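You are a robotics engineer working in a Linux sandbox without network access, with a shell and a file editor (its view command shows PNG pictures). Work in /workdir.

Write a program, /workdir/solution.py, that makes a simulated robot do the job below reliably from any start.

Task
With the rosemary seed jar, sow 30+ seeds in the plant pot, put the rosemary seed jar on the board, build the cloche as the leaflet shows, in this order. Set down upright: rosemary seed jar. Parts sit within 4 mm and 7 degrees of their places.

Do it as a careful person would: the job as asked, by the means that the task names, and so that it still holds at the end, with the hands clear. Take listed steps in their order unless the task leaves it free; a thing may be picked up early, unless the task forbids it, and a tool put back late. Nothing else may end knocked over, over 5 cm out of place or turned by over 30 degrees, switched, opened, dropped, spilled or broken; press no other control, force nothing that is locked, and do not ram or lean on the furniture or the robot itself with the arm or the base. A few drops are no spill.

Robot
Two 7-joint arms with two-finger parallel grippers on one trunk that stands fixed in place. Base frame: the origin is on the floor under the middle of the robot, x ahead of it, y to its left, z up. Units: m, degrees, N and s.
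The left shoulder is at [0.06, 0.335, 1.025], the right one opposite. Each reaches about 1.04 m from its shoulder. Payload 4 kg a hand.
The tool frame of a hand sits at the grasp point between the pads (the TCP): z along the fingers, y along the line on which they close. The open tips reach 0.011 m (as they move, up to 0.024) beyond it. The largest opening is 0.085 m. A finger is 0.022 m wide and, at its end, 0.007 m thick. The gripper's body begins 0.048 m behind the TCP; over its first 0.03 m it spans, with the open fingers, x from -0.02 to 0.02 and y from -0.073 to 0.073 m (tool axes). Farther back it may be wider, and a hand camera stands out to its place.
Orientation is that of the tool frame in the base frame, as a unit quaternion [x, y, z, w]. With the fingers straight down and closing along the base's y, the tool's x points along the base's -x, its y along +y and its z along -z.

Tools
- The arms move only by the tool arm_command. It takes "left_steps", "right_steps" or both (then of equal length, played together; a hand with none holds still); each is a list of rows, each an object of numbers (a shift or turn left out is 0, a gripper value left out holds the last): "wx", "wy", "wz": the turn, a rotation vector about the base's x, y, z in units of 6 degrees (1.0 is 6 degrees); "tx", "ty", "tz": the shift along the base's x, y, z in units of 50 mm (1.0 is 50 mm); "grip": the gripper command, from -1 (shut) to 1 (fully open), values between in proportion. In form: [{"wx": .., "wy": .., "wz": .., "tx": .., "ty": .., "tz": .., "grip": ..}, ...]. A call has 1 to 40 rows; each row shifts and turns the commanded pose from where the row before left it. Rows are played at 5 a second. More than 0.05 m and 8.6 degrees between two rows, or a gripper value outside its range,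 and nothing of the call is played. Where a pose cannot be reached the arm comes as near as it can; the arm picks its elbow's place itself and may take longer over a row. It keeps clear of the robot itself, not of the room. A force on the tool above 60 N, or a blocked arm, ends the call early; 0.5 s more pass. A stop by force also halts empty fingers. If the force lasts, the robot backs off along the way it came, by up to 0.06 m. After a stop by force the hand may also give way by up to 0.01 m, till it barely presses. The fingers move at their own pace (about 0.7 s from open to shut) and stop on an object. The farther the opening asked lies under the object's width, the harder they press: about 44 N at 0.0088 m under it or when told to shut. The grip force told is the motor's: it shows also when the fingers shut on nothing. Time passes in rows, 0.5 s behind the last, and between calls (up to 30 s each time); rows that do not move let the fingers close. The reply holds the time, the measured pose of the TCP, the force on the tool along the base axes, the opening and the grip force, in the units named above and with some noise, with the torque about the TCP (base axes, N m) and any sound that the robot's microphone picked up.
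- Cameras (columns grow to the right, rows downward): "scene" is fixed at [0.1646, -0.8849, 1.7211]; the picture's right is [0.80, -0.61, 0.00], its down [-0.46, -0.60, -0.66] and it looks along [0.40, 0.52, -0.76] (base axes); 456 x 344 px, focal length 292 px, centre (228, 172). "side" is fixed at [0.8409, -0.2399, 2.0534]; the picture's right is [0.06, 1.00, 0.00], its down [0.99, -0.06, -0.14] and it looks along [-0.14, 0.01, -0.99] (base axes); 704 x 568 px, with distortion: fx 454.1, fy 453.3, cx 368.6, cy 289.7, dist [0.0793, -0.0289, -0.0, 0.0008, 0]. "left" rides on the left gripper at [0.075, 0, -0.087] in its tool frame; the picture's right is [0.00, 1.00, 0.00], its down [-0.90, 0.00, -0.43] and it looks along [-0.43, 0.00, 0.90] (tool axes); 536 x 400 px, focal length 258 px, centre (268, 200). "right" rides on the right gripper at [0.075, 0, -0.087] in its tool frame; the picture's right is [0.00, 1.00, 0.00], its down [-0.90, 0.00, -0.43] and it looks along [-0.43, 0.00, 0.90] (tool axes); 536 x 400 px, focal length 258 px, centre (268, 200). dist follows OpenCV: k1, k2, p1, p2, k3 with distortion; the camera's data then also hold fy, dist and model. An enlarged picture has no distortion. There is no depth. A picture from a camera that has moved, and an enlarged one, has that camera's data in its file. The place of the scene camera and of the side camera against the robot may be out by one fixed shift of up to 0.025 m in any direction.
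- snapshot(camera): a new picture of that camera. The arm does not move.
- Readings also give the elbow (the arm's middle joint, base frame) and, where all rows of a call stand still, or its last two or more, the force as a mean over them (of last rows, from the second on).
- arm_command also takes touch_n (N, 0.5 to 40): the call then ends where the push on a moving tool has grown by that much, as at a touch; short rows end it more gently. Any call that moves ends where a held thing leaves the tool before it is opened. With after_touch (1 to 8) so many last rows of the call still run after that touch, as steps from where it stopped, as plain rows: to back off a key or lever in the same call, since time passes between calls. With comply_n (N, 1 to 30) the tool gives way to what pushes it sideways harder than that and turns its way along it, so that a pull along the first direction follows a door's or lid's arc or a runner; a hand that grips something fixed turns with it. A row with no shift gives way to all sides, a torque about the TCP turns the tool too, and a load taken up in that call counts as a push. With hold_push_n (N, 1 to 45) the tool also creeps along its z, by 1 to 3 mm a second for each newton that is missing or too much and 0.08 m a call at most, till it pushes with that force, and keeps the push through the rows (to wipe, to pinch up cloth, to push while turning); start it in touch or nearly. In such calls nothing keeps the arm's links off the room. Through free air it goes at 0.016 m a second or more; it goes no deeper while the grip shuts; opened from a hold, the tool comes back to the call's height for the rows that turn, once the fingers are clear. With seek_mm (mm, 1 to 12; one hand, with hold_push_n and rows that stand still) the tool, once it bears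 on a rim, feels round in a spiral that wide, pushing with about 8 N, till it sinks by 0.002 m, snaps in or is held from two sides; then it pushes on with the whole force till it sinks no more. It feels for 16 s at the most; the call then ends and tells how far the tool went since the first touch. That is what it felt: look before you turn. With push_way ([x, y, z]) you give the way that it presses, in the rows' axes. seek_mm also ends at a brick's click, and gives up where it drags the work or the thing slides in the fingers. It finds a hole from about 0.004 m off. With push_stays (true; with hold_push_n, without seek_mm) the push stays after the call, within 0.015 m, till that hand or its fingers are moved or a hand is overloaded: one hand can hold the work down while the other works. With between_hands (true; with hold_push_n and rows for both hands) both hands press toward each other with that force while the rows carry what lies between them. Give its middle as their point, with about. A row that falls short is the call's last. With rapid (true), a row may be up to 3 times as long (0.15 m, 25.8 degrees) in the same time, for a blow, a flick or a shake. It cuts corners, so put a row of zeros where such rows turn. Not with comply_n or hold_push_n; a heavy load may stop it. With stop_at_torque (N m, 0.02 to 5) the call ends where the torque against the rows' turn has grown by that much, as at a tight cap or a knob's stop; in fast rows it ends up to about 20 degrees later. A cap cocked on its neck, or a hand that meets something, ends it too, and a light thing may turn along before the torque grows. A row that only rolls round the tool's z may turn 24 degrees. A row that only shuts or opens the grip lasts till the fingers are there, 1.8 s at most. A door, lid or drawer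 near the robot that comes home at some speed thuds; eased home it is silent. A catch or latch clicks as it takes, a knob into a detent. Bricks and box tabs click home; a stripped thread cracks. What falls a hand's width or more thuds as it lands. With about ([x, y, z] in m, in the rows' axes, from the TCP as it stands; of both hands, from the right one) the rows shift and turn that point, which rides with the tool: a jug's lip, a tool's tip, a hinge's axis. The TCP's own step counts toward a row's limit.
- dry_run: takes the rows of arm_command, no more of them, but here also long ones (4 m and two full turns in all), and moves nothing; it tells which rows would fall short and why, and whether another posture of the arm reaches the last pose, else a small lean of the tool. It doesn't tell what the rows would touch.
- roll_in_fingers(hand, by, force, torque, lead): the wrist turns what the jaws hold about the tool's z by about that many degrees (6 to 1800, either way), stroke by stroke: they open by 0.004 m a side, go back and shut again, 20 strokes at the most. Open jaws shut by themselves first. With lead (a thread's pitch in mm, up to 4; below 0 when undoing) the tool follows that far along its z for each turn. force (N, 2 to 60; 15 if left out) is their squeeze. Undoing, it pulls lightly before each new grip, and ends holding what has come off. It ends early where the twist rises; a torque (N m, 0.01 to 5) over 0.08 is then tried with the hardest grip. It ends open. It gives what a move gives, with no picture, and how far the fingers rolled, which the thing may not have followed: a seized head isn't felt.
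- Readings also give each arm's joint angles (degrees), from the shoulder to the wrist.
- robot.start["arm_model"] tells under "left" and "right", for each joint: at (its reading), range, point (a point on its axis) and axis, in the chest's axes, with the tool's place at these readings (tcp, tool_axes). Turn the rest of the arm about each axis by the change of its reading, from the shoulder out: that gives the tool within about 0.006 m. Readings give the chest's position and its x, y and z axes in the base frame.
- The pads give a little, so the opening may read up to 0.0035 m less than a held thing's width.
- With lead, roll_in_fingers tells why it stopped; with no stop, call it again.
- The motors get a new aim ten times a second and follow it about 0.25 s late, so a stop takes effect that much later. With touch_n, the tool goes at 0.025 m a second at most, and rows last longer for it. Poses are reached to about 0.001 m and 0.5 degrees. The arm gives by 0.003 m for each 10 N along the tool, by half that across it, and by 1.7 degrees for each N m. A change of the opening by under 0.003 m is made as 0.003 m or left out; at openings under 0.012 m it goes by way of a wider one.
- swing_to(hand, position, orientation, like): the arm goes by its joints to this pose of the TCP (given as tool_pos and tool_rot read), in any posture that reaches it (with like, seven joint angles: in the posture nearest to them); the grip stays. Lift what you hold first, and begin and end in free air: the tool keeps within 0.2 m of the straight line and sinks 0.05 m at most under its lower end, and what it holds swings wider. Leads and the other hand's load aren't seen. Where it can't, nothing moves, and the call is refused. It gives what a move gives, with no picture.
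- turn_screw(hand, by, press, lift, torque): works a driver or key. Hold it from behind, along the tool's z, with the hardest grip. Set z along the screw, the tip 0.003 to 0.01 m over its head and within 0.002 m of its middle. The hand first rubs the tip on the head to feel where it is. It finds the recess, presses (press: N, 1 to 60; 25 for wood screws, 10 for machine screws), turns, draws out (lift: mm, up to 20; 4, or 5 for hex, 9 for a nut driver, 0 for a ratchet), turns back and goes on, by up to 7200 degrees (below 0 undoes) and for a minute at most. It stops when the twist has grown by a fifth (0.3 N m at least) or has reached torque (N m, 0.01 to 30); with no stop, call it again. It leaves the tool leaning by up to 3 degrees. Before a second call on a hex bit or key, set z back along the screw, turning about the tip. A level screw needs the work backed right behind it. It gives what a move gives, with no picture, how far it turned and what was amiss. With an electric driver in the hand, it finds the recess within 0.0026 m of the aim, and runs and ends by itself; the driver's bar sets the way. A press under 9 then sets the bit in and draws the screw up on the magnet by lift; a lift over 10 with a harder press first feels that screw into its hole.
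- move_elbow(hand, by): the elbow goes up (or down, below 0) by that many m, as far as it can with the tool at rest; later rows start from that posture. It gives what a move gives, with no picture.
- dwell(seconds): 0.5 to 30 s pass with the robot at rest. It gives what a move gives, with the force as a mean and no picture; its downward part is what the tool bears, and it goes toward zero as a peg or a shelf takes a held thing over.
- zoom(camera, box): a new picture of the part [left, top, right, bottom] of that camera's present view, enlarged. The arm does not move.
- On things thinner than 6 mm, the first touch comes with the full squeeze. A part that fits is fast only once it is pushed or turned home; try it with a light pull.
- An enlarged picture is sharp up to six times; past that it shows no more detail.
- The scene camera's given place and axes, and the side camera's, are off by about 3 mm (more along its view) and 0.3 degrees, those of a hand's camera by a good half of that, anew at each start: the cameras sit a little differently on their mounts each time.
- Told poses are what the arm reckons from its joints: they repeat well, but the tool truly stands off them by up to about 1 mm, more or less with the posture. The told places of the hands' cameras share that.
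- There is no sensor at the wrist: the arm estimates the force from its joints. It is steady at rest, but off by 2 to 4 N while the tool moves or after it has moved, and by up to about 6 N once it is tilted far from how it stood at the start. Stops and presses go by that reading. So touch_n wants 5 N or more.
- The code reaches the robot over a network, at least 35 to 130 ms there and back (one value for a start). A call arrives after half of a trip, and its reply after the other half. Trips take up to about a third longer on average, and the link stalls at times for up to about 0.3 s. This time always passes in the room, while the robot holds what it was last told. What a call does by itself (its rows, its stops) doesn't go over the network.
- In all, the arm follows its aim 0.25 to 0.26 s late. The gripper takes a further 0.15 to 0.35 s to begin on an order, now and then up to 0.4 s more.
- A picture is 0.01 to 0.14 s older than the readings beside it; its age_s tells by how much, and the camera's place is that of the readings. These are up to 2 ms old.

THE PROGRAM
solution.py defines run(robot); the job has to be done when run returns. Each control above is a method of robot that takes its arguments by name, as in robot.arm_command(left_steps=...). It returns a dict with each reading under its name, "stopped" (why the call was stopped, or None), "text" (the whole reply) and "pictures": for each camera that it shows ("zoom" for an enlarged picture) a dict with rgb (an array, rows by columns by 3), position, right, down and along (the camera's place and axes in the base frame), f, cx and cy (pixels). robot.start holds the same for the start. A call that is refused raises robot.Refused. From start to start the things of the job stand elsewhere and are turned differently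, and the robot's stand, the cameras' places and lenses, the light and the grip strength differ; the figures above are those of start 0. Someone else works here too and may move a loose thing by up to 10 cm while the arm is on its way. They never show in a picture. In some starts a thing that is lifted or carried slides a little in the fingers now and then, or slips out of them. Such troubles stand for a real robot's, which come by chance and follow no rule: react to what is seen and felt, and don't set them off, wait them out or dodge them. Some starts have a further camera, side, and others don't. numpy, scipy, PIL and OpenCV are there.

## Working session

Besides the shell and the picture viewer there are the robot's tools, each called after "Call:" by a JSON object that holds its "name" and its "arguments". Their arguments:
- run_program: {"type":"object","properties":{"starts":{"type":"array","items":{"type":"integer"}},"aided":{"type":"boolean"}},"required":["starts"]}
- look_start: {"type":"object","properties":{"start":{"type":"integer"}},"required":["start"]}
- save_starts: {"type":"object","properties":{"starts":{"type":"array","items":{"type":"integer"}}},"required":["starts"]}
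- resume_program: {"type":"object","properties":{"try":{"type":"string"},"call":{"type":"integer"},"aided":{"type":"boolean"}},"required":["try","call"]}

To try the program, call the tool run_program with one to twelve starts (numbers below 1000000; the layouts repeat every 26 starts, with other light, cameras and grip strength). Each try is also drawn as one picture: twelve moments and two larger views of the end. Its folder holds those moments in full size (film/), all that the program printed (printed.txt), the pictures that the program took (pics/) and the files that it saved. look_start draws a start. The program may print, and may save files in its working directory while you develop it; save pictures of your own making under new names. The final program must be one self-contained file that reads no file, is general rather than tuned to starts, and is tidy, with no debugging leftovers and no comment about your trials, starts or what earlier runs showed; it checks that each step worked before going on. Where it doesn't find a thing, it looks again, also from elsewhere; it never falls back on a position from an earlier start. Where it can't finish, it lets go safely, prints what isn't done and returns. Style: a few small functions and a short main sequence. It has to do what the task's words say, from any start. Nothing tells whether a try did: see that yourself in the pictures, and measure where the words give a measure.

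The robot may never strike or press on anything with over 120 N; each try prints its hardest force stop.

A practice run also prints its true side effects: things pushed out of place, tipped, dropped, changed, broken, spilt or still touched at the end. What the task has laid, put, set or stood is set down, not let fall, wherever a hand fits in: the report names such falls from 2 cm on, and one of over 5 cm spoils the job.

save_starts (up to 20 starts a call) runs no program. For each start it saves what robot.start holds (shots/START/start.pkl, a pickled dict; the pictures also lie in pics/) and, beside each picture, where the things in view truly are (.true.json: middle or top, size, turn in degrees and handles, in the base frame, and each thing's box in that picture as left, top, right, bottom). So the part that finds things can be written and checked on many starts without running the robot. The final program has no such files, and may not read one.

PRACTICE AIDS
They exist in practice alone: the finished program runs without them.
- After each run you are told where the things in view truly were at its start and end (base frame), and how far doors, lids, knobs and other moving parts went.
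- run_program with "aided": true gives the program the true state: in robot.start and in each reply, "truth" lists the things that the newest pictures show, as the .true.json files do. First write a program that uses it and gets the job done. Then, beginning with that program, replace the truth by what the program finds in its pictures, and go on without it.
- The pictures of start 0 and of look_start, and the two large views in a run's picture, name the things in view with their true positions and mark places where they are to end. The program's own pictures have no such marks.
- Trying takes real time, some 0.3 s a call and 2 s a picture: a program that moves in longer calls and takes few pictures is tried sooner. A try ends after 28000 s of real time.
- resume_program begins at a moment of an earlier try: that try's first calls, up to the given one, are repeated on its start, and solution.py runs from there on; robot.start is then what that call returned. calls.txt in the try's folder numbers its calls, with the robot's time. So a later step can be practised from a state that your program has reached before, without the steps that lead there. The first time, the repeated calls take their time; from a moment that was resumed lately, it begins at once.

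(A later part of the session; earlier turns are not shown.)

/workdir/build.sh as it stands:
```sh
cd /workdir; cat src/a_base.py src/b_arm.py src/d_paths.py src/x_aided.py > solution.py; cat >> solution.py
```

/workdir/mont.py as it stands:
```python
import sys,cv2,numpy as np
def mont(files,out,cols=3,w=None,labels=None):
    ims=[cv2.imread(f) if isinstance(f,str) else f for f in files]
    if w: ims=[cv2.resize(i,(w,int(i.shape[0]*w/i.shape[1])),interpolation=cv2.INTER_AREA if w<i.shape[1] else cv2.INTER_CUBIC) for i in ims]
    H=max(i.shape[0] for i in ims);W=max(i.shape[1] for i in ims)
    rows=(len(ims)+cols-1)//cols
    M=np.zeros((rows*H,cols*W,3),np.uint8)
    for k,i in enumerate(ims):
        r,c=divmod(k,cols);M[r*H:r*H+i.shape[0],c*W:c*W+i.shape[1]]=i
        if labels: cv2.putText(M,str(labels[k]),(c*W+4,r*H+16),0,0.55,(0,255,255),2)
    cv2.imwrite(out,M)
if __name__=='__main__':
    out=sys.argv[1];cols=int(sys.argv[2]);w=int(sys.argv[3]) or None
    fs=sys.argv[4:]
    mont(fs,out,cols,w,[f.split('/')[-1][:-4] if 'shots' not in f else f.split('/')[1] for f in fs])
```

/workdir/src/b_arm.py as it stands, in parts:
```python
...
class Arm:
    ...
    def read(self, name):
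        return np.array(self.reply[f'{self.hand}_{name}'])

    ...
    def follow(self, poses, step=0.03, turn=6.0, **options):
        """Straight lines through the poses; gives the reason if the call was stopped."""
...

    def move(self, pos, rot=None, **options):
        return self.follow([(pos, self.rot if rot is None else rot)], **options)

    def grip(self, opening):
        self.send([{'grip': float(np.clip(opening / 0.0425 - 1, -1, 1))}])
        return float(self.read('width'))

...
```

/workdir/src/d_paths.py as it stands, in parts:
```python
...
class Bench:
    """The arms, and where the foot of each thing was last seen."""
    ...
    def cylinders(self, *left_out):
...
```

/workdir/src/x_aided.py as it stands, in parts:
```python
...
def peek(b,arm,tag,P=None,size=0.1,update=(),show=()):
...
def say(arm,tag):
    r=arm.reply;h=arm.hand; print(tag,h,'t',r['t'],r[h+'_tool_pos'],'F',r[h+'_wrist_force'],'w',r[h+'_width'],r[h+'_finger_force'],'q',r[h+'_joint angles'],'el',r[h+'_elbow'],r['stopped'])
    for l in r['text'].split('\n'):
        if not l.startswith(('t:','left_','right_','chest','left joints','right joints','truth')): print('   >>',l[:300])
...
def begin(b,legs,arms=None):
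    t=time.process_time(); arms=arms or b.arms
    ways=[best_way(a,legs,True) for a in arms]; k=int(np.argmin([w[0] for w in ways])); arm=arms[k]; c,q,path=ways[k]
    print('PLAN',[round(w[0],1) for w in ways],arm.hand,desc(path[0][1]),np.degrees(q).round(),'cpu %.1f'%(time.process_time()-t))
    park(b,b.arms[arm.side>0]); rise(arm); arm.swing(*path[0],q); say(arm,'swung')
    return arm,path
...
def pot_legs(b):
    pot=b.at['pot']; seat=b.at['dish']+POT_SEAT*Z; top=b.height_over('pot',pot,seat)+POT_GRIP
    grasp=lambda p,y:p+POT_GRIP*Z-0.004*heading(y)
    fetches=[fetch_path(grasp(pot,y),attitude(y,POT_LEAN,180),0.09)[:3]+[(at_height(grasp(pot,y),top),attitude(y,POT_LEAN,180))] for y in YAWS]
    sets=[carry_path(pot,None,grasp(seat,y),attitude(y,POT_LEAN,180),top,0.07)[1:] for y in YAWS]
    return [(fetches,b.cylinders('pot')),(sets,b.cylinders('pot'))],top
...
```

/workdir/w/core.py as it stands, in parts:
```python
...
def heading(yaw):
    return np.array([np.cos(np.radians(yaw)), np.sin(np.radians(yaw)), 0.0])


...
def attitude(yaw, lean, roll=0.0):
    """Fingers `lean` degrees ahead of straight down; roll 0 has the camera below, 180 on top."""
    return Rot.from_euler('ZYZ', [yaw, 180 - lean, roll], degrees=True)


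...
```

Call:
{"name": "run_program", "arguments": {"starts": [1], "aided": true}}

```text
start 1: the program ran to its end; ended at 93 s after 65 calls; force stops 0; side effects: cloche stake is still touched; picture: runs/013_start1/film.png
truly, at the start (base frame, m): rosemary seed jar middle [0.695, 0.283, 0.843], turned -87.0 degrees; plant pot middle [0.911, 0.024, 0.846], turned 121.0 degrees; board top [0.668, -0.042, 0.808], turned -89.0 degrees; cloche dish middle [0.668, -0.042, 0.826], turned -89.0 degrees; plant stake middle [0.621, 0.19, 0.869], turned -89.0 degrees; stem thermometer middle [0.714, 0.196, 0.869], turned -89.0 degrees; clear dome middle [0.67, -0.237, 0.901], turned -89.0 degrees; vent plug middle [0.717, 0.108, 0.82], turned -89.0 degrees; stake holder middle [0.666, 0.193, 0.823], turned -89.0 degrees
truly, at the end (base frame, m): rosemary seed jar middle [0.695, 0.283, 0.843], turned -87.0 degrees; plant pot middle [0.666, -0.041, 0.888], turned 94.0 degrees; board top [0.668, -0.042, 0.808], turned -89.0 degrees; cloche dish middle [0.628, -0.051, 0.826], turned -92.0 degrees; plant stake middle [0.631, 0.007, 0.896], turned -92.0 degrees; stem thermometer middle [0.714, 0.196, 0.869], turned -90.0 degrees; clear dome middle [0.67, -0.237, 0.901], turned -89.0 degrees; vent plug middle [0.717, 0.108, 0.82], turned -89.0 degrees; cloche board middle [0.668, -0.042, 0.804], turned -89.0 degrees; stake holder middle [0.666, 0.193, 0.823], turned -90.0 degrees; label drawer middle [0.721, -0.05, 0.689], slid to 0.0 (shut 0.0, open 0.3); wooden dibber middle [0.835, 0.251, 0.813], turned 82.0 degrees; teaspoon middle [0.96, 0.175, 0.81], turned 7.0 degrees; soil tamper middle [0.925, 0.28, 0.839], turned -90.0 degrees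; plant label middle [0.845, -0.349, 0.804], turned -80.0 degrees
truly, parts that move: label drawer slides from 0 (shut) to 300 (open) mm: 0 at the start, 0 to 0 on the way, 0 at the end; seed drawer slides from 0 (shut) to 300 (open) mm: 0 at the start, 0 to 0 on the way, 0 at the end
 T pot_down dish [0.628, -0.051, 0.826] yaw -92.0 tilt 0 [0.808, 0.845]
   changed pot [0.911 0.024 0.803] -> [ 0.666 -0.041  0.845]
   T pot_set pot [0.666, -0.041, 0.888] yaw 94.0 tilt 0 [0.845, 0.93]
   changed dish [ 0.668 -0.042  0.808] -> [ 0.628 -0.051  0.808]
   T pot_set dish [0.628, -0.051, 0.826] yaw -92.0 tilt 0 [0.808, 0.845]
PLAN [np.float64(1.2), inf] left yaw -2 lean 35 roll 0 [ -29.   16.  -65.   87. -143.  -58.  -41.] cpu 0.1
park right t 65.0 [0.2996, -0.5802, 1.2197] F [0.3, -0.9, -1.5] w 0.0847 0.0 q [13.2, -11.8, 59.4, 82.7, -4.4, 89.3, -133.7] el [-0.016, -0.3571, 1.438] None
swung left t 75.6 [0.5804, 0.1964, 1.1603] F [1.5, 0.0, 0.3] w 0.0851 0.1 q [-28.1, 15.6, -63.4, 86.5, -144.4, -58.2, -40.0] el [0.1502, 0.388, 1.432] None
   T stake_near stake [0.621, 0.19, 0.869] yaw -89.0 tilt 2 [0.812, 0.927]
grip left t 82.9 [0.6142, 0.1948, 0.938] F [1.1, 0.5, 1.0] w 0.0032 28.2 q [-9.2, 29.9, -39.7, 108.8, -108.2, -30.9, -78.6] el [0.2631, 0.37, 1.3909] None
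   T stake_grip stake [0.621, 0.194, 0.869] yaw -92.0 tilt 1 [0.812, 0.927]
   T stake_grip holder [0.666, 0.193, 0.823] yaw -90.0 tilt 0 [0.808, 0.838]
lift left t 84.8 [0.6152, 0.1951, 0.9783] F [0.5, 0.0, -1.0] w 0.0032 27.2 q [-13.3, 27.3, -45.2, 105.1, -117.9, -35.3, -68.1] el [0.2418, 0.38, 1.4009] None
   T stake_up stake [0.622, 0.194, 0.91] yaw -92.0 tilt 1 [0.852, 0.967]
   T stake_up holder [0.666, 0.193, 0.823] yaw -90.0 tilt 0 [0.808, 0.838]
over left t 89.0 [0.6246, 0.0071, 0.9764] F [0.3, 0.0, 0.1] w 0.0032 28.2 q [15.0, 39.0, -41.8, 85.3, -114.8, -53.4, -78.9] el [0.314, 0.269, 1.354] None
   T stake_over stake [0.631, 0.007, 0.908] yaw -92.0 tilt 0 [0.85, 0.965]
over left t 90.5 [0.6251, 0.0079, 0.9667] F [-0.3, 0.4, 1.0] w 0.0032 28.4 q [15.2, 39.6, -41.1, 86.1, -113.8, -52.5, -80.2] el [0.3171, 0.2671, 1.3521] None
   T stake_over2 stake [0.632, 0.008, 0.898] yaw -92.0 tilt 0 [0.84, 0.955]
[0.63004162 0.00746436 0.839     ]
in left t 92.3 [0.6248, 0.0073, 0.9646] F [0.4, 0.1, 1.3] w 0.0032 28.1 q [15.3, 39.7, -40.9, 86.2, -113.7, -52.3, -80.4] el [0.3181, 0.2659, 1.351] stopped in row 5 (left hand): the force on the tool changed by as much as was asked; the commanded pose now lies on the row's line, as far along as the tool got
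   >> stopped in row 5 (left hand): the force on the tool changed by as much as was asked; the commanded pose now lies on the row's line, as far along as the tool got
   T stake_in stake [0.631, 0.007, 0.896] yaw -92.0 tilt 0 [0.839, 0.954]
```

```bash
cd /workdir && D=$(ls -d runs/* | tail -1); tail -22 $D/printed.txt | cut -c1-230; python mont.py w/m.png 4 470 $(ls $D/0*stake*.png)
```

```text
   changed pot [0.911 0.024 0.803] -> [ 0.666 -0.041  0.845]
   T pot_set pot [0.666, -0.041, 0.888] yaw 94.0 tilt 0 [0.845, 0.93]
   changed dish [ 0.668 -0.042  0.808] -> [ 0.628 -0.051  0.808]
   T pot_set dish [0.628, -0.051, 0.826] yaw -92.0 tilt 0 [0.808, 0.845]
PLAN [np.float64(1.2), inf] left yaw -2 lean 35 roll 0 [ -29.   16.  -65.   87. -143.  -58.  -41.] cpu 0.1
park right t 65.0 [0.2996, -0.5802, 1.2197] F [0.3, -0.9, -1.5] w 0.0847 0.0 q [13.2, -11.8, 59.4, 82.7, -4.4, 89.3, -133.7] el [-0.016, -0.3571, 1.438] None
swung left t 75.6 [0.5804, 0.1964, 1.1603] F [1.5, 0.0, 0.3] w 0.0851 0.1 q [-28.1, 15.6, -63.4, 86.5, -144.4, -58.2, -40.0] el [0.1502, 0.388, 1.432] None
   T stake_near stake [0.621, 0.19, 0.869] yaw -89.0 tilt 2 [0.812, 0.927]
grip left t 82.9 [0.6142, 0.1948, 0.938] F [1.1, 0.5, 1.0] w 0.0032 28.2 q [-9.2, 29.9, -39.7, 108.8, -108.2, -30.9, -78.6] el [0.2631, 0.37, 1.3909] None
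   T stake_grip stake [0.621, 0.194, 0.869] yaw -92.0 tilt 1 [0.812, 0.927]
   T stake_grip holder [0.666, 0.193, 0.823] yaw -90.0 tilt 0 [0.808, 0.838]
lift left t 84.8 [0.6152, 0.1951, 0.9783] F [0.5, 0.0, -1.0] w 0.0032 27.2 q [-13.3, 27.3, -45.2, 105.1, -117.9, -35.3, -68.1] el [0.2418, 0.38, 1.4009] None
   T stake_up stake [0.622, 0.194, 0.91] yaw -92.0 tilt 1 [0.852, 0.967]
   T stake_up holder [0.666, 0.193, 0.823] yaw -90.0 tilt 0 [0.808, 0.838]
over left t 89.0 [0.6246, 0.0071, 0.9764] F [0.3, 0.0, 0.1] w 0.0032 28.2 q [15.0, 39.0, -41.8, 85.3, -114.8, -53.4, -78.9] el [0.314, 0.269, 1.354] None
   T stake_over stake [0.631, 0.007, 0.908] yaw -92.0 tilt 0 [0.85, 0.965]
over left t 90.5 [0.6251, 0.0079, 0.9667] F [-0.3, 0.4, 1.0] w 0.0032 28.4 q [15.2, 39.6, -41.1, 86.1, -113.8, -52.5, -80.2] el [0.3171, 0.2671, 1.3521] None
   T stake_over2 stake [0.632, 0.008, 0.898] yaw -92.0 tilt 0 [0.84, 0.955]
[0.63004162 0.00746436 0.839     ]
in left t 92.3 [0.6248, 0.0073, 0.9646] F [0.4, 0.1, 1.3] w 0.0032 28.1 q [15.3, 39.7, -40.9, 86.2, -113.7, -52.3, -80.4] el [0.3181, 0.2659, 1.351] stopped in row 5 (left hand): the force on the tool changed by as much as was ask
   >> stopped in row 5 (left hand): the force on the tool changed by as much as was asked; the commanded pose now lies on the row's line, as far along as the tool got
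   T stake_in stake [0.631, 0.007, 0.896] yaw -92.0 tilt 0 [0.839, 0.954]
```

View /workdir/w/m.png

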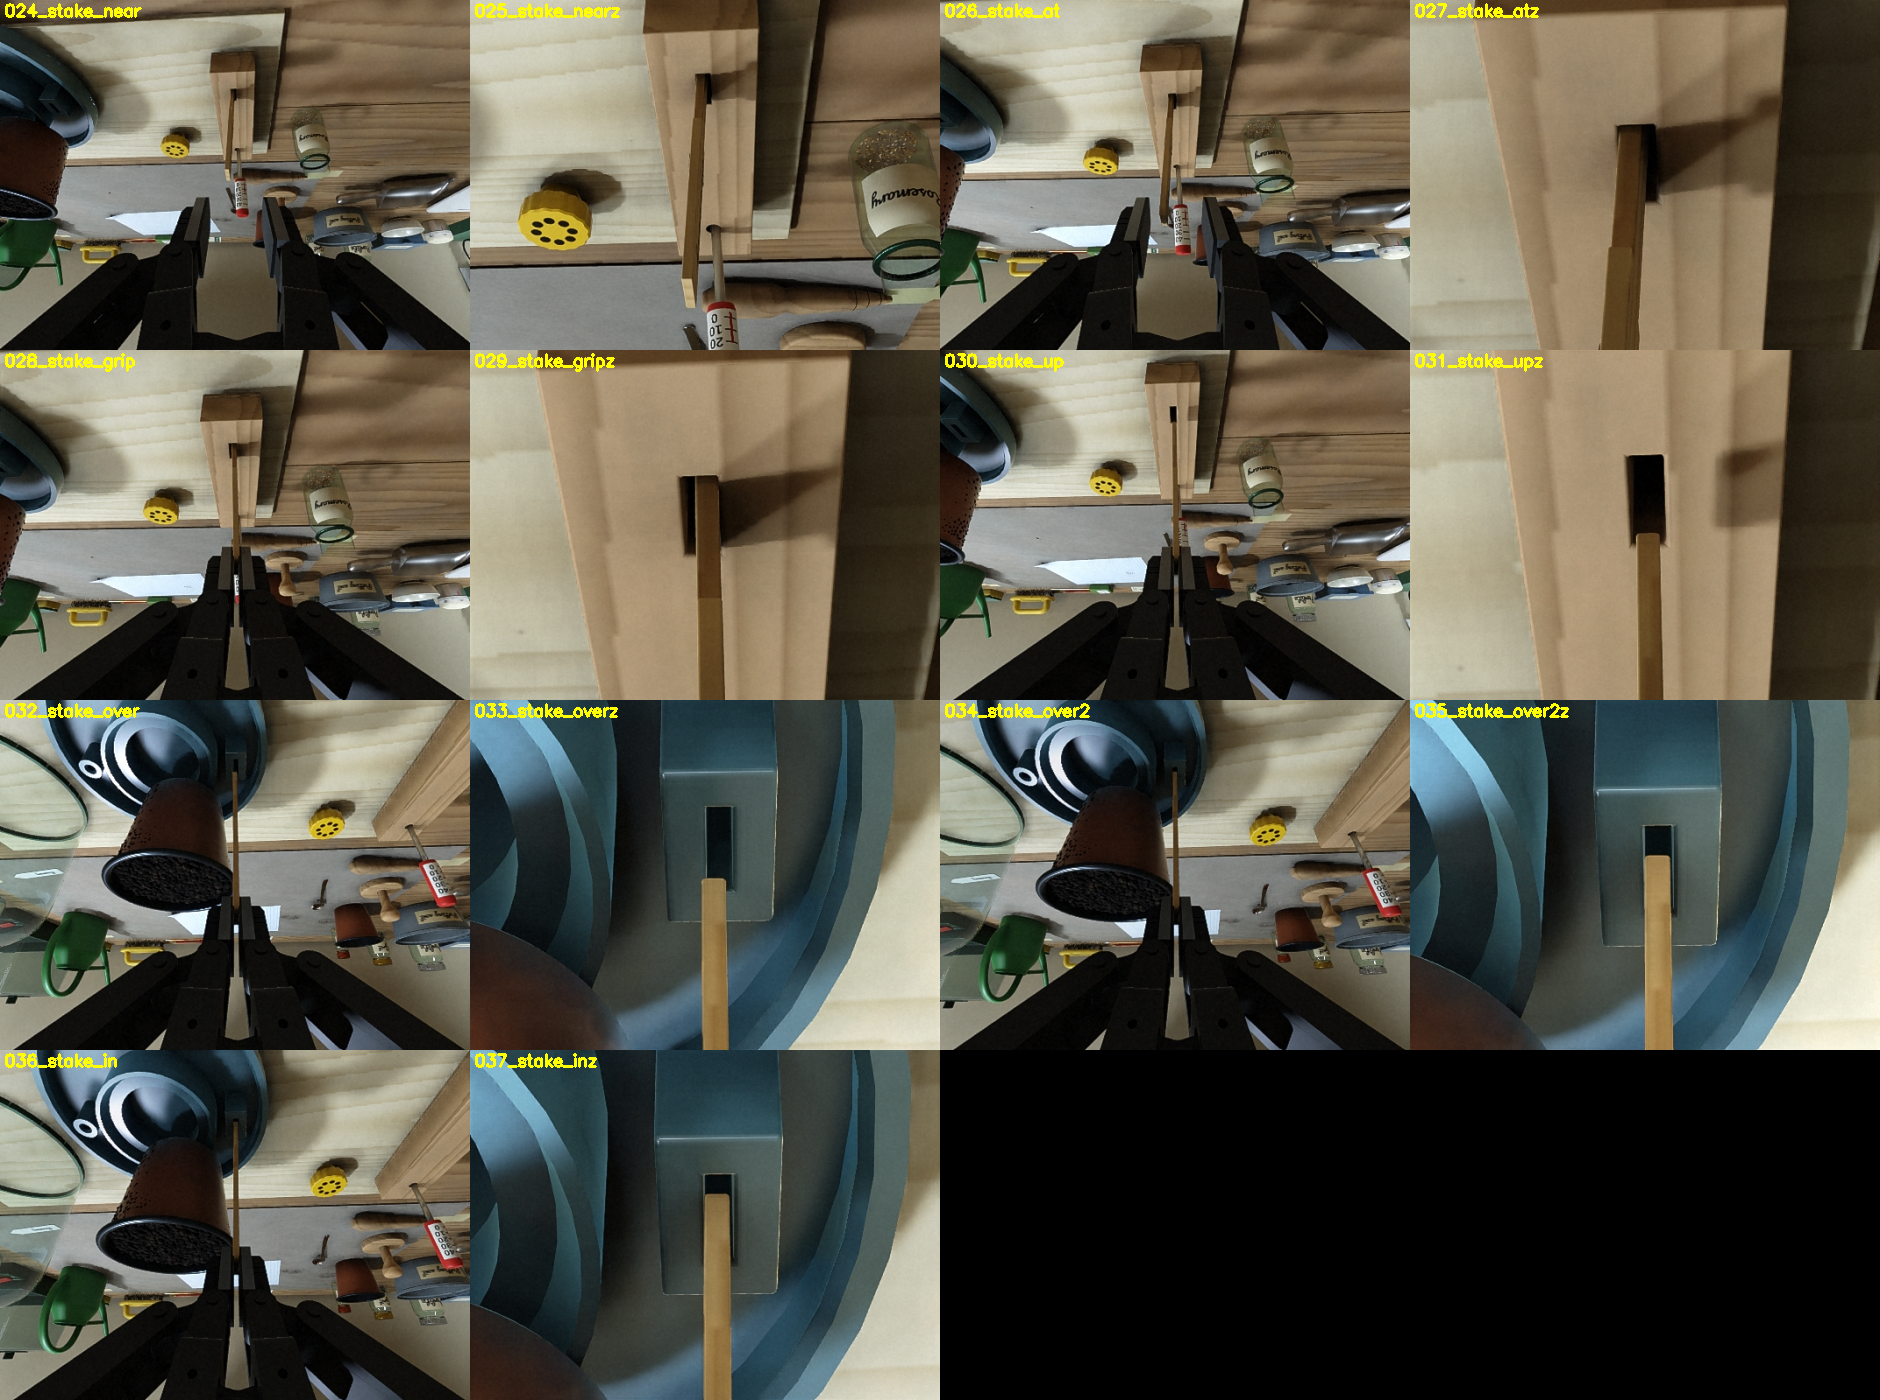

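```bash
cd /workdir && D=runs/013_start1; sed -n 10,32p $D/printed.txt | cut -c1-230; python mont.py w/m.png 4 470 $(ls $D/0*pot*.png)
```

```text
   T survey plug [0.717, 0.108, 0.82] yaw -89.0 tilt 0 [0.808, 0.833]
   T survey holder [0.666, 0.193, 0.823] yaw -89.0 tilt 0 [0.808, 0.838]
PLAN [np.float64(5.4), np.float64(4.1)] right yaw -12 lean 70 roll 180 [ 37.  53. -16.  40.  81.  60. -81.] cpu 0.7
park left t 27.5 [0.2998, 0.5801, 1.2197] F [1.5, -0.7, -0.7] w 0.0851 0.0 q [-34.2, -9.4, 11.5, 86.3, -0.2, 83.0, 6.0] el [0.0009, 0.2958, 1.4401] None
swung right t 35.0 [0.8248, 0.0428, 1.1594] F [0.5, -3.0, 0.5] w 0.0851 0.2 q [38.4, 53.0, -11.4, 40.0, 77.0, 59.1, -80.4] el [0.326, -0.1258, 1.2791] None
near right t 38.8 [0.8234, 0.0422, 0.8721] F [-0.9, -1.0, -1.8] w 0.0851 0.0 q [41.3, 70.2, -1.8, 57.1, 96.0, 50.8, -122.3] el [0.3611, -0.073, 1.1681] None
at right t 42.4 [0.9066, 0.0252, 0.8419] F [-0.5, -0.7, 1.6] w 0.0851 0.2 q [35.5, 81.6, -3.4, 34.6, 90.9, 45.5, -107.6] el [0.4021, -0.0928, 1.0859] None
grip right t 43.6 [0.9067, 0.026, 0.843] F [-2.9, -0.1, 2.0] w 0.0739 22.8 q [35.6, 81.8, -3.4, 34.2, 90.7, 45.7, -107.3] el [0.4021, -0.0921, 1.0851] None
   T pot_grip pot [0.913, 0.025, 0.846] yaw 122.0 tilt 0 [0.803, 0.888]
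lift right t 44.8 [0.9067, 0.025, 0.8563] F [-0.5, -1.5, -2.3] w 0.0775 1.3 q [35.4, 80.3, -3.6, 35.1, 90.1, 45.8, -106.3] el [0.401, -0.0939, 1.0959] stopped in row 3 (right hand): the held thing left the tool; the commanded pose
   >> stopped in row 3 (right hand): the held thing left the tool; the commanded pose is now the measured one
   T pot_up pot [0.913, 0.024, 0.855] yaw 122.0 tilt 0 [0.812, 0.897]
PLAN on 2.7 yaw -36 lean 70 roll 180
over right t 49.7 [0.6658, -0.0392, 0.9001] F [0.4, 0.0, 2.3] w 0.0785 4.6 q [49.9, 61.0, -2.3, 73.9, 79.1, 75.1, -132.8] el [0.301, -0.052, 1.2289] None
   T pot_over pot [0.666, -0.041, 0.888] yaw 98.0 tilt 5 [0.841, 0.935]
down right t 53.9 [0.6662, -0.0406, 0.8674] F [1.7, -0.6, 0.6] w 0.076 0.1 q [50.2, 64.4, -1.6, 73.5, 79.7, 74.1, -135.7] el [0.3071, -0.0421, 1.2069] None
[ 0.66676393 -0.04064886  0.873     ]
   T pot_down pot [0.668, -0.041, 0.888] yaw 94.0 tilt 2 [0.843, 0.932]
   T pot_down dish [0.628, -0.051, 0.826] yaw -92.0 tilt 0 [0.808, 0.845]
   changed pot [0.911 0.024 0.803] -> [ 0.666 -0.041  0.845]
   T pot_set pot [0.666, -0.041, 0.888] yaw 94.0 tilt 0 [0.845, 0.93]
   changed dish [ 0.668 -0.042  0.808] -> [ 0.628 -0.051  0.808]
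   T pot_set dish [0.628, -0.051, 0.826] yaw -92.0 tilt 0 [0.808, 0.845]
```

View /workdir/w/m.png

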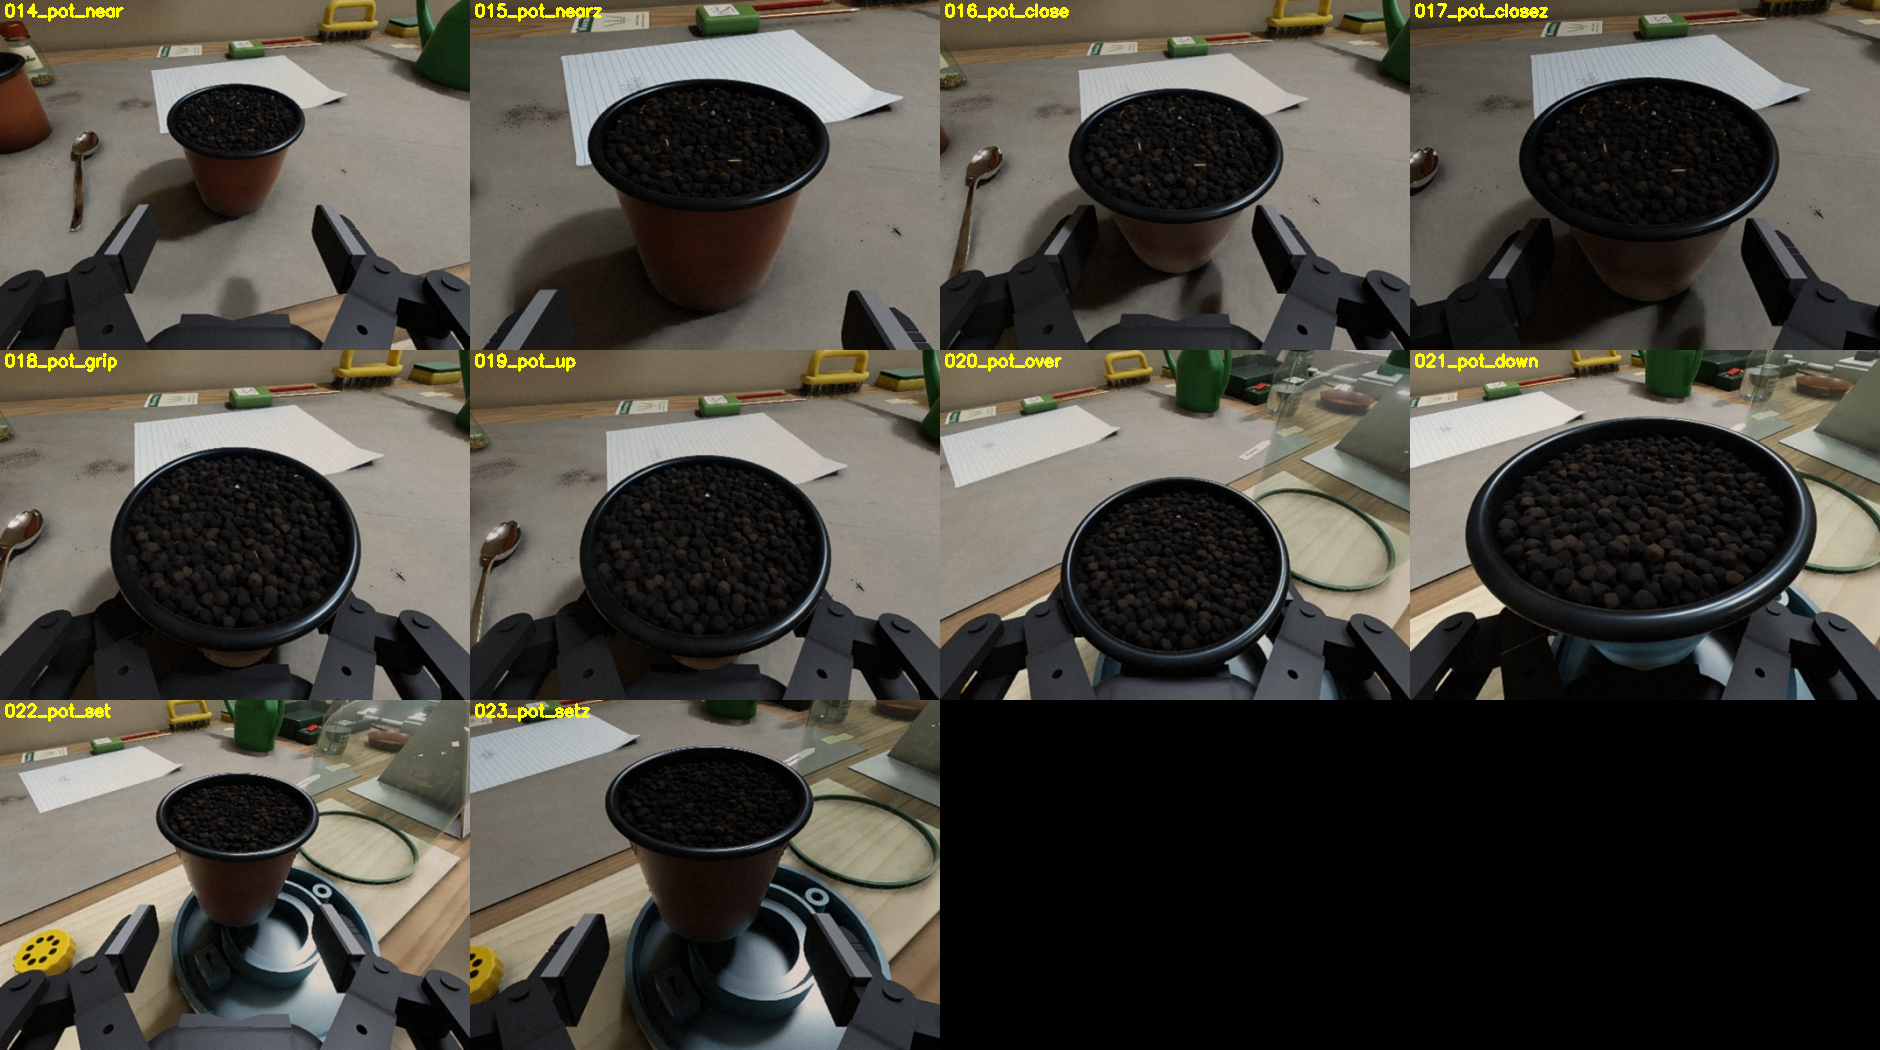

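View /workdir/runs/013_start1/film.png

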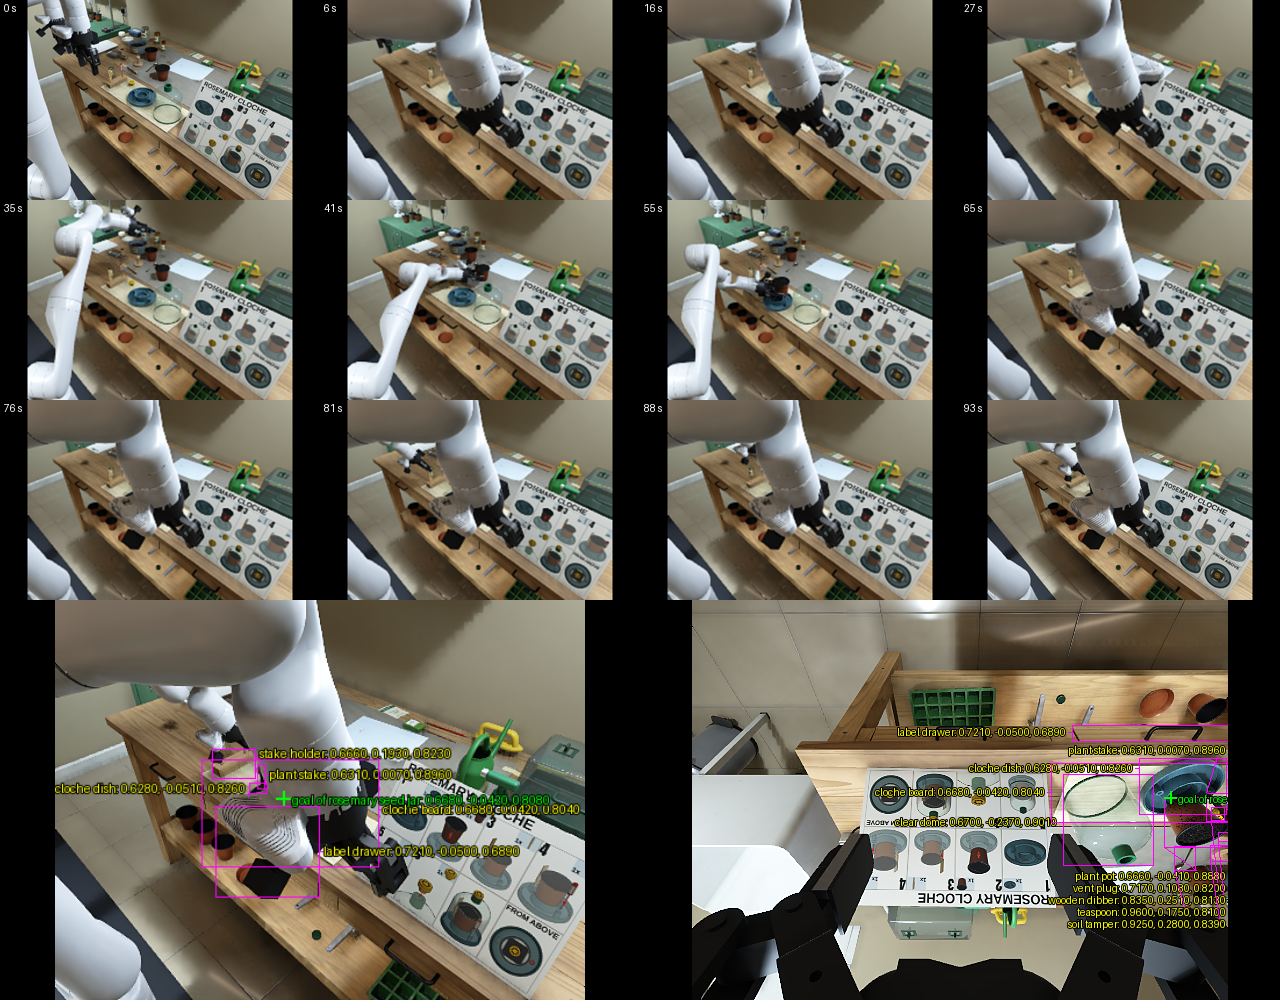

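```bash
cd /workdir && python - <<'E'
s=open('src/b_arm.py').read()
old=s[s.index("    def move(self"):s.index("    def grip(self")]
print(old)
E
sh build.sh <<'E'
def sure(arm,p,R=None,**k):
    for _ in range(4):
        if not arm.move(p,R,**k): break
        say(arm,'  stopped')
def run(robot):
    b=Bench(robot); survey0(b)
    for i,(w,short,lean2) in enumerate(((0.081,0.007,76),(0.081,0.008,70),(0.080,0.006,76),(0.079,0.006,72),(0.081,0.007,76),(0.081,0.007,76))):
        if i==0:
            arm,path=begin(b,pot_legs(b)[0]); yaw=path[0][1].as_euler('ZYZ',degrees=True)[0]; arm.follow(path[1:2])
        print('==',w,short,lean2)
        peek(b,arm,f'pot{i}_a',b.at['pot']+0.05*Z,0.13,update=['pot'],show=['pot'])
        g=b.at['pot']+0.037*Z-short*heading(yaw); R=attitude(yaw,70,180); R2=attitude(yaw,lean2,180)
        arm.move(g,R,step=0.01); arm.grip(w); say(arm,'grip'); arm.reply=robot.dwell(seconds=0.5); say(arm,'dw'); peek(b,arm,f'pot{i}_b',show=['pot'])
        sure(arm,g+0.015*Z,R2,step=0.003); say(arm,'l1'); peek(b,arm,f'pot{i}_c',show=['pot'])
        sure(arm,g+0.05*Z,R2,step=0.006); say(arm,'l2'); peek(b,arm,f'pot{i}_d',show=['pot'])
        sure(arm,g+0.05*Z-0.06*heading(yaw),R2,step=0.015); sure(arm,g+0.05*Z,R2,step=0.015); say(arm,'l3'); T=peek(b,arm,f'pot{i}_e',show=['pot'])
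        foot=T['pot']['centre'][2]-0.846
        sure(arm,g+(0.05-foot+0.004)*Z,R2,step=0.006); sure(arm,g,R,step=0.002); say(arm,'dn'); peek(b,arm,f'pot{i}_f',show=['pot'])
        arm.grip(0.085); arm.move(*path[1],step=0.012)
    peek(b,arm,'potend',b.at['pot']+0.05*Z,0.13,show=['pot'])
def survey0(b):
    b.at['leaflet']=np.array([0.62,-0.33,0.8])
    arm,_=begin(b,[([[(np.array([0.58,0.0,1.25]),attitude(y,30,180))] for y in(0,)],b.cylinders())])
    peek(b,arm,'survey',update='all')
E
```

```text
    def move(self, pos, rot=None, **options):
        return self.follow([(pos, self.rot if rot is None else rot)], **options)
```

Call:
{"name": "run_program", "arguments": {"starts": [1,4], "aided": true}}

```text
start 1: the program ran to its end; ended at 154 s after 117 calls; force stops 0; side effects: something was spilt; picture: runs/014_start1/film.png
truly, at the start (base frame, m): rosemary seed jar middle [0.695, 0.283, 0.843], turned -87.0 degrees; plant pot middle [0.911, 0.024, 0.846], turned 121.0 degrees; board top [0.668, -0.042, 0.808], turned -89.0 degrees; cloche dish middle [0.668, -0.042, 0.826], turned -89.0 degrees; plant stake middle [0.621, 0.19, 0.869], turned -89.0 degrees; stem thermometer middle [0.714, 0.196, 0.869], turned -89.0 degrees; clear dome middle [0.67, -0.237, 0.901], turned -89.0 degrees; vent plug middle [0.717, 0.108, 0.82], turned -89.0 degrees; stake holder middle [0.666, 0.193, 0.823], turned -89.0 degrees
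truly, at the end (base frame, m): rosemary seed jar middle [0.695, 0.283, 0.843], turned -87.0 degrees; plant pot middle [0.908, 0.027, 0.846], turned 118.0 degrees; board top [0.668, -0.042, 0.808], turned -89.0 degrees; cloche dish middle [0.668, -0.042, 0.826], turned -89.0 degrees; plant stake middle [0.621, 0.19, 0.869], turned -89.0 degrees; stem thermometer middle [0.714, 0.196, 0.869], turned -89.0 degrees; clear dome middle [0.67, -0.237, 0.901], turned -89.0 degrees; vent plug middle [0.717, 0.108, 0.82], turned -89.0 degrees; cloche board middle [0.668, -0.042, 0.804], turned -89.0 degrees; wooden dibber middle [0.835, 0.251, 0.813], turned 82.0 degrees; teaspoon middle [0.96, 0.175, 0.81], turned 7.0 degrees; stake holder middle [0.666, 0.193, 0.823], turned -89.0 degrees; label drawer middle [0.721, -0.05, 0.689], slid to 0.0 (shut 0.0, open 0.3); soil tamper middle [0.925, 0.28, 0.839], turned -90.0 degrees; empty pot middle [1.05, 0.27, 0.846], turned -66.0 degrees; lined paper middle [1.142, -0.03, 0.804]
truly, parts that move: label drawer slides from 0 (shut) to 300 (open) mm: 0 at the start, 0 to 0 on the way, 0 at the end
 [-1.8, -0.2, 1.3] w 0.0811 0.2 q [36.6, 82.1, -1.7, 34.2, 88.8, 46.0, -107.4] el [0.398, -0.0861, 1.083] None
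   T pot4_b pot [0.912, 0.027, 0.847] yaw 116.0 tilt 3 [0.801, 0.894]
l1 right t 118.2 [0.9011, 0.0299, 0.8506] F [-1.6, -1.1, -0.4] w 0.0815 0.5 q [38.4, 82.3, 3.3, 36.9, 94.2, 46.8, -117.1] el [0.39, -0.075, 1.0809] None
   T pot4_c pot [0.912, 0.027, 0.851] yaw 116.0 tilt 4 [0.804, 0.898]
l2 right t 120.3 [0.9011, 0.0292, 0.8881] F [-0.8, -1.3, -0.9] w 0.0815 1.2 q [37.9, 78.5, 1.3, 39.2, 95.1, 47.5, -115.0] el [0.389, -0.0808, 1.1089] None
   T pot4_d pot [0.91, 0.026, 0.88] yaw 116.0 tilt 4 [0.834, 0.927]
l3 right t 123.5 [0.9012, 0.0292, 0.8861] F [-2.1, -0.1, -1.3] w 0.0815 1.4 q [38.1, 78.8, 1.9, 38.5, 93.8, 47.4, -114.2] el [0.388, -0.0789, 1.1059] None
   T pot4_e pot [0.909, 0.027, 0.873] yaw 116.0 tilt 8 [0.822, 0.924]
dn right t 128.5 [0.9008, 0.0282, 0.8372] F [-0.1, -0.6, 1.3] w 0.0811 0.1 q [36.5, 81.7, -1.5, 35.0, 88.9, 45.7, -107.9] el [0.3979, -0.086, 1.085] None
   T pot4_f pot [0.908, 0.027, 0.848] yaw 117.0 tilt 3 [0.801, 0.894]
== 0.081 0.007 76
   T pot5_a pot [0.909, 0.026, 0.846] yaw 120.0 tilt 1 [0.802, 0.89]
grip right t 136.3 [0.9023, 0.027, 0.8399] F [-1.2, -1.0, 0.4] w 0.0811 0.2 q [36.3, 81.5, -1.6, 35.1, 89.1, 45.5, -107.8] el [0.399, -0.088, 1.087] None
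dw right t 137.4 [0.9023, 0.027, 0.8399] F [-1.3, -1.1, 0.4] w 0.0811 0.6 q [36.3, 81.5, -1.6, 35.1, 89.1, 45.5, -107.9] el [0.399, -0.088, 1.087] None
   T pot5_b pot [0.909, 0.026, 0.846] yaw 120.0 tilt 0 [0.803, 0.888]
l1 right t 140.0 [0.9023, 0.0283, 0.854] F [-0.8, -1.1, -1.7] w 0.0815 0.6 q [38.3, 82.0, 3.5, 37.2, 94.5, 46.7, -117.0] el [0.3901, -0.076, 1.0832] None
   T pot5_c pot [0.909, 0.027, 0.852] yaw 120.0 tilt 8 [0.8, 0.903]
l2 right t 141.9 [0.9026, 0.027, 0.8895] F [-0.9, -0.5, -1.1] w 0.0815 1.7 q [38.2, 78.2, 3.2, 39.4, 93.4, 46.4, -114.8] el [0.3871, -0.0791, 1.1101] None
   T pot5_d pot [0.909, 0.026, 0.881] yaw 120.0 tilt 7 [0.83, 0.932]
l3 right t 145.1 [0.9019, 0.0281, 0.8879] F [-3.0, 0.5, -2.2] w 0.0815 1.4 q [38.1, 78.4, 2.4, 39.4, 94.5, 46.9, -115.7] el [0.3879, -0.08, 1.109] None
   T pot5_e pot [0.907, 0.027, 0.877] yaw 119.0 tilt 3 [0.831, 0.924]
dn right t 149.9 [0.9026, 0.027, 0.8398] F [-0.2, -0.7, 2.0] w 0.0811 0.1 q [36.2, 81.4, -1.6, 35.0, 88.6, 45.3, -107.6] el [0.399, -0.0881, 1.088] None
   T pot5_f pot [0.908, 0.027, 0.846] yaw 118.0 tilt 0 [0.803, 0.888]
   T potend pot [0.908, 0.027, 0.846] yaw 118.0 tilt 0 [0.803, 0.888]

start 4: the program ran to its end; ended at 144 s after 117 calls; force stops 0; side effects: none; picture: runs/014_start4/film.png
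truly, at the start (base frame, m): rosemary seed jar middle [0.681, 0.269, 0.843], turned -84.0 degrees; plant pot middle [0.86, -0.174, 0.846], turned -76.0 degrees; board top [0.617, -0.075, 0.808], turned -90.0 degrees; cloche dish middle [0.617, -0.075, 0.826], turned -90.0 degrees; plant stake middle [0.571, 0.158, 0.869], turned -90.0 degrees; stem thermometer middle [0.664, 0.163, 0.869], turned -90.0 degrees; clear dome middle [0.618, -0.27, 0.901], turned -90.0 degrees; vent plug middle [0.666, 0.075, 0.82], turned -90.0 degrees; stake holder middle [0.616, 0.16, 0.823], turned -90.0 degrees; cloche leaflet middle [0.603, -0.642, 0.933], turned -92.0 degrees; cloche board middle [0.617, -0.075, 0.804], turned -90.0 degrees
truly, at the end (base frame, m): rosemary seed jar middle [0.681, 0.269, 0.843], turned -84.0 degrees; plant pot middle [0.847, -0.172, 0.846], turned -76.0 degrees; board top [0.617, -0.075, 0.808], turned -90.0 degrees; cloche dish middle [0.617, -0.075, 0.826], turned -90.0 degrees; plant stake middle [0.571, 0.158, 0.869], turned -90.0 degrees; stem thermometer middle [0.664, 0.163, 0.869], turned -90.0 degrees; clear dome middle [0.618, -0.27, 0.901], turned -90.0 degrees; vent plug middle [0.666, 0.075, 0.82], turned -90.0 degrees; cloche board middle [0.617, -0.075, 0.804], turned -90.0 degrees; label drawer middle [0.671, -0.1, 0.689], slid to 0.0 (shut 0.0, open 0.3); plant label middle [0.795, -0.399, 0.804], turned -80.0 degrees; teaspoon middle [0.91, 0.125, 0.81], turned 7.0 degrees; wooden dibber middle [0.785, 0.201, 0.813], turned 82.0 degrees; lined paper middle [1.092, -0.08, 0.804]; stake holder middle [0.616, 0.16, 0.823], turned -90.0 degrees; soil tamper middle [0.875, 0.23, 0.839], turned -90.0 degrees
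truly, parts that move: label drawer slides from 0 (shut) to 300 (open) mm: 0 at the start, 0 to 0 on the way, 0 at the end; mister trigger turns from 0 (shut) to 20 (open) degrees: -0 at the start, -0 to -0 on the way, -0 at the end; mister nozzle turns from 0 (shut) to 90 (open) degrees: 90 at the start, 90 to 90 on the way, 90 at the end
 [0.344, -0.0299, 1.1051] None
   T pot4_b pot [0.853, -0.174, 0.846] yaw -75.0 tilt 0 [0.803, 0.888]
l1 right t 111.4 [0.8473, -0.1697, 0.8546] F [6.1, -1.3, -1.6] w 0.0815 1.0 q [50.6, 81.2, 49.1, 59.0, 45.3, 38.8, -118.4] el [0.33, -0.013, 1.085] None
   T pot4_c pot [0.851, -0.174, 0.852] yaw -75.0 tilt 1 [0.808, 0.895]
l2 right t 113.4 [0.8475, -0.1707, 0.8904] F [5.2, -0.8, -1.0] w 0.0815 1.1 q [50.8, 77.5, 49.1, 60.3, 45.5, 38.8, -115.7] el [0.3262, -0.0149, 1.1111] None
   T pot4_d pot [0.851, -0.174, 0.881] yaw -74.0 tilt 2 [0.836, 0.926]
l3 right t 116.6 [0.8475, -0.1695, 0.8893] F [3.9, 1.7, 0.2] w 0.0815 1.5 q [50.9, 77.5, 49.2, 60.2, 44.9, 38.6, -115.0] el [0.326, -0.015, 1.111] None
   T pot4_e pot [0.85, -0.172, 0.878] yaw -74.0 tilt 4 [0.831, 0.926]
dn right t 121.3 [0.8466, -0.1701, 0.8403] F [3.7, -0.7, 3.5] w 0.0811 0.0 q [48.1, 78.5, 44.4, 57.9, 42.1, 38.6, -111.4] el [0.342, -0.028, 1.1041] None
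   T pot4_f pot [0.849, -0.173, 0.846] yaw -75.0 tilt 0 [0.803, 0.888]
== 0.081 0.007 76
   changed pot [ 0.853 -0.174  0.803] -> [ 0.849 -0.172  0.803]
   T pot5_a pot [0.849, -0.172, 0.846] yaw -76.0 tilt 0 [0.803, 0.888]
grip right t 128.1 [0.8441, -0.1674, 0.8395] F [3.9, -0.3, 2.0] w 0.0811 0.0 q [48.5, 78.4, 44.3, 58.5, 42.9, 38.4, -112.8] el [0.339, -0.0258, 1.105] None
dw right t 129.2 [0.8441, -0.1675, 0.8394] F [3.8, -0.1, 2.2] w 0.0811 0.0 q [48.5, 78.4, 44.3, 58.5, 42.9, 38.4, -112.8] el [0.339, -0.0258, 1.105] None
   T pot5_b pot [0.849, -0.172, 0.846] yaw -76.0 tilt 0 [0.803, 0.888]
l1 right t 131.1 [0.8435, -0.168, 0.8548] F [5.2, 0.8, 0.6] w 0.0815 1.1 q [50.9, 81.2, 49.0, 58.7, 44.6, 39.8, -117.7] el [0.3282, -0.011, 1.0839] None
   T pot5_c pot [0.849, -0.173, 0.852] yaw -76.0 tilt 3 [0.806, 0.899]
l2 right t 133.0 [0.843, -0.1679, 0.89] F [3.2, 0.2, -1.0] w 0.0815 0.3 q [51.6, 77.4, 49.4, 61.2, 45.2, 38.6, -115.5] el [0.322, -0.0121, 1.1119] None
   T pot5_d pot [0.848, -0.172, 0.883] yaw -76.0 tilt 3 [0.838, 0.929]
l3 right t 135.8 [0.843, -0.1677, 0.8894] F [4.3, -0.2, 0.1] w 0.0815 1.3 q [51.4, 77.5, 49.4, 60.4, 44.3, 39.3, -114.6] el [0.323, -0.0131, 1.111] None
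   T pot5_e pot [0.848, -0.172, 0.879] yaw -76.0 tilt 1 [0.836, 0.923]
dn right t 140.3 [0.8434, -0.168, 0.8414] F [4.4, 0.7, 2.3] w 0.0811 0.1 q [48.4, 77.9, 43.8, 59.0, 43.7, 38.4, -113.0] el [0.339, -0.0261, 1.108] None
   T pot5_f pot [0.847, -0.172, 0.846] yaw -75.0 tilt 0 [0.803, 0.888]
   T potend pot [0.847, -0.172, 0.846] yaw -76.0 tilt 0 [0.803, 0.888]
```

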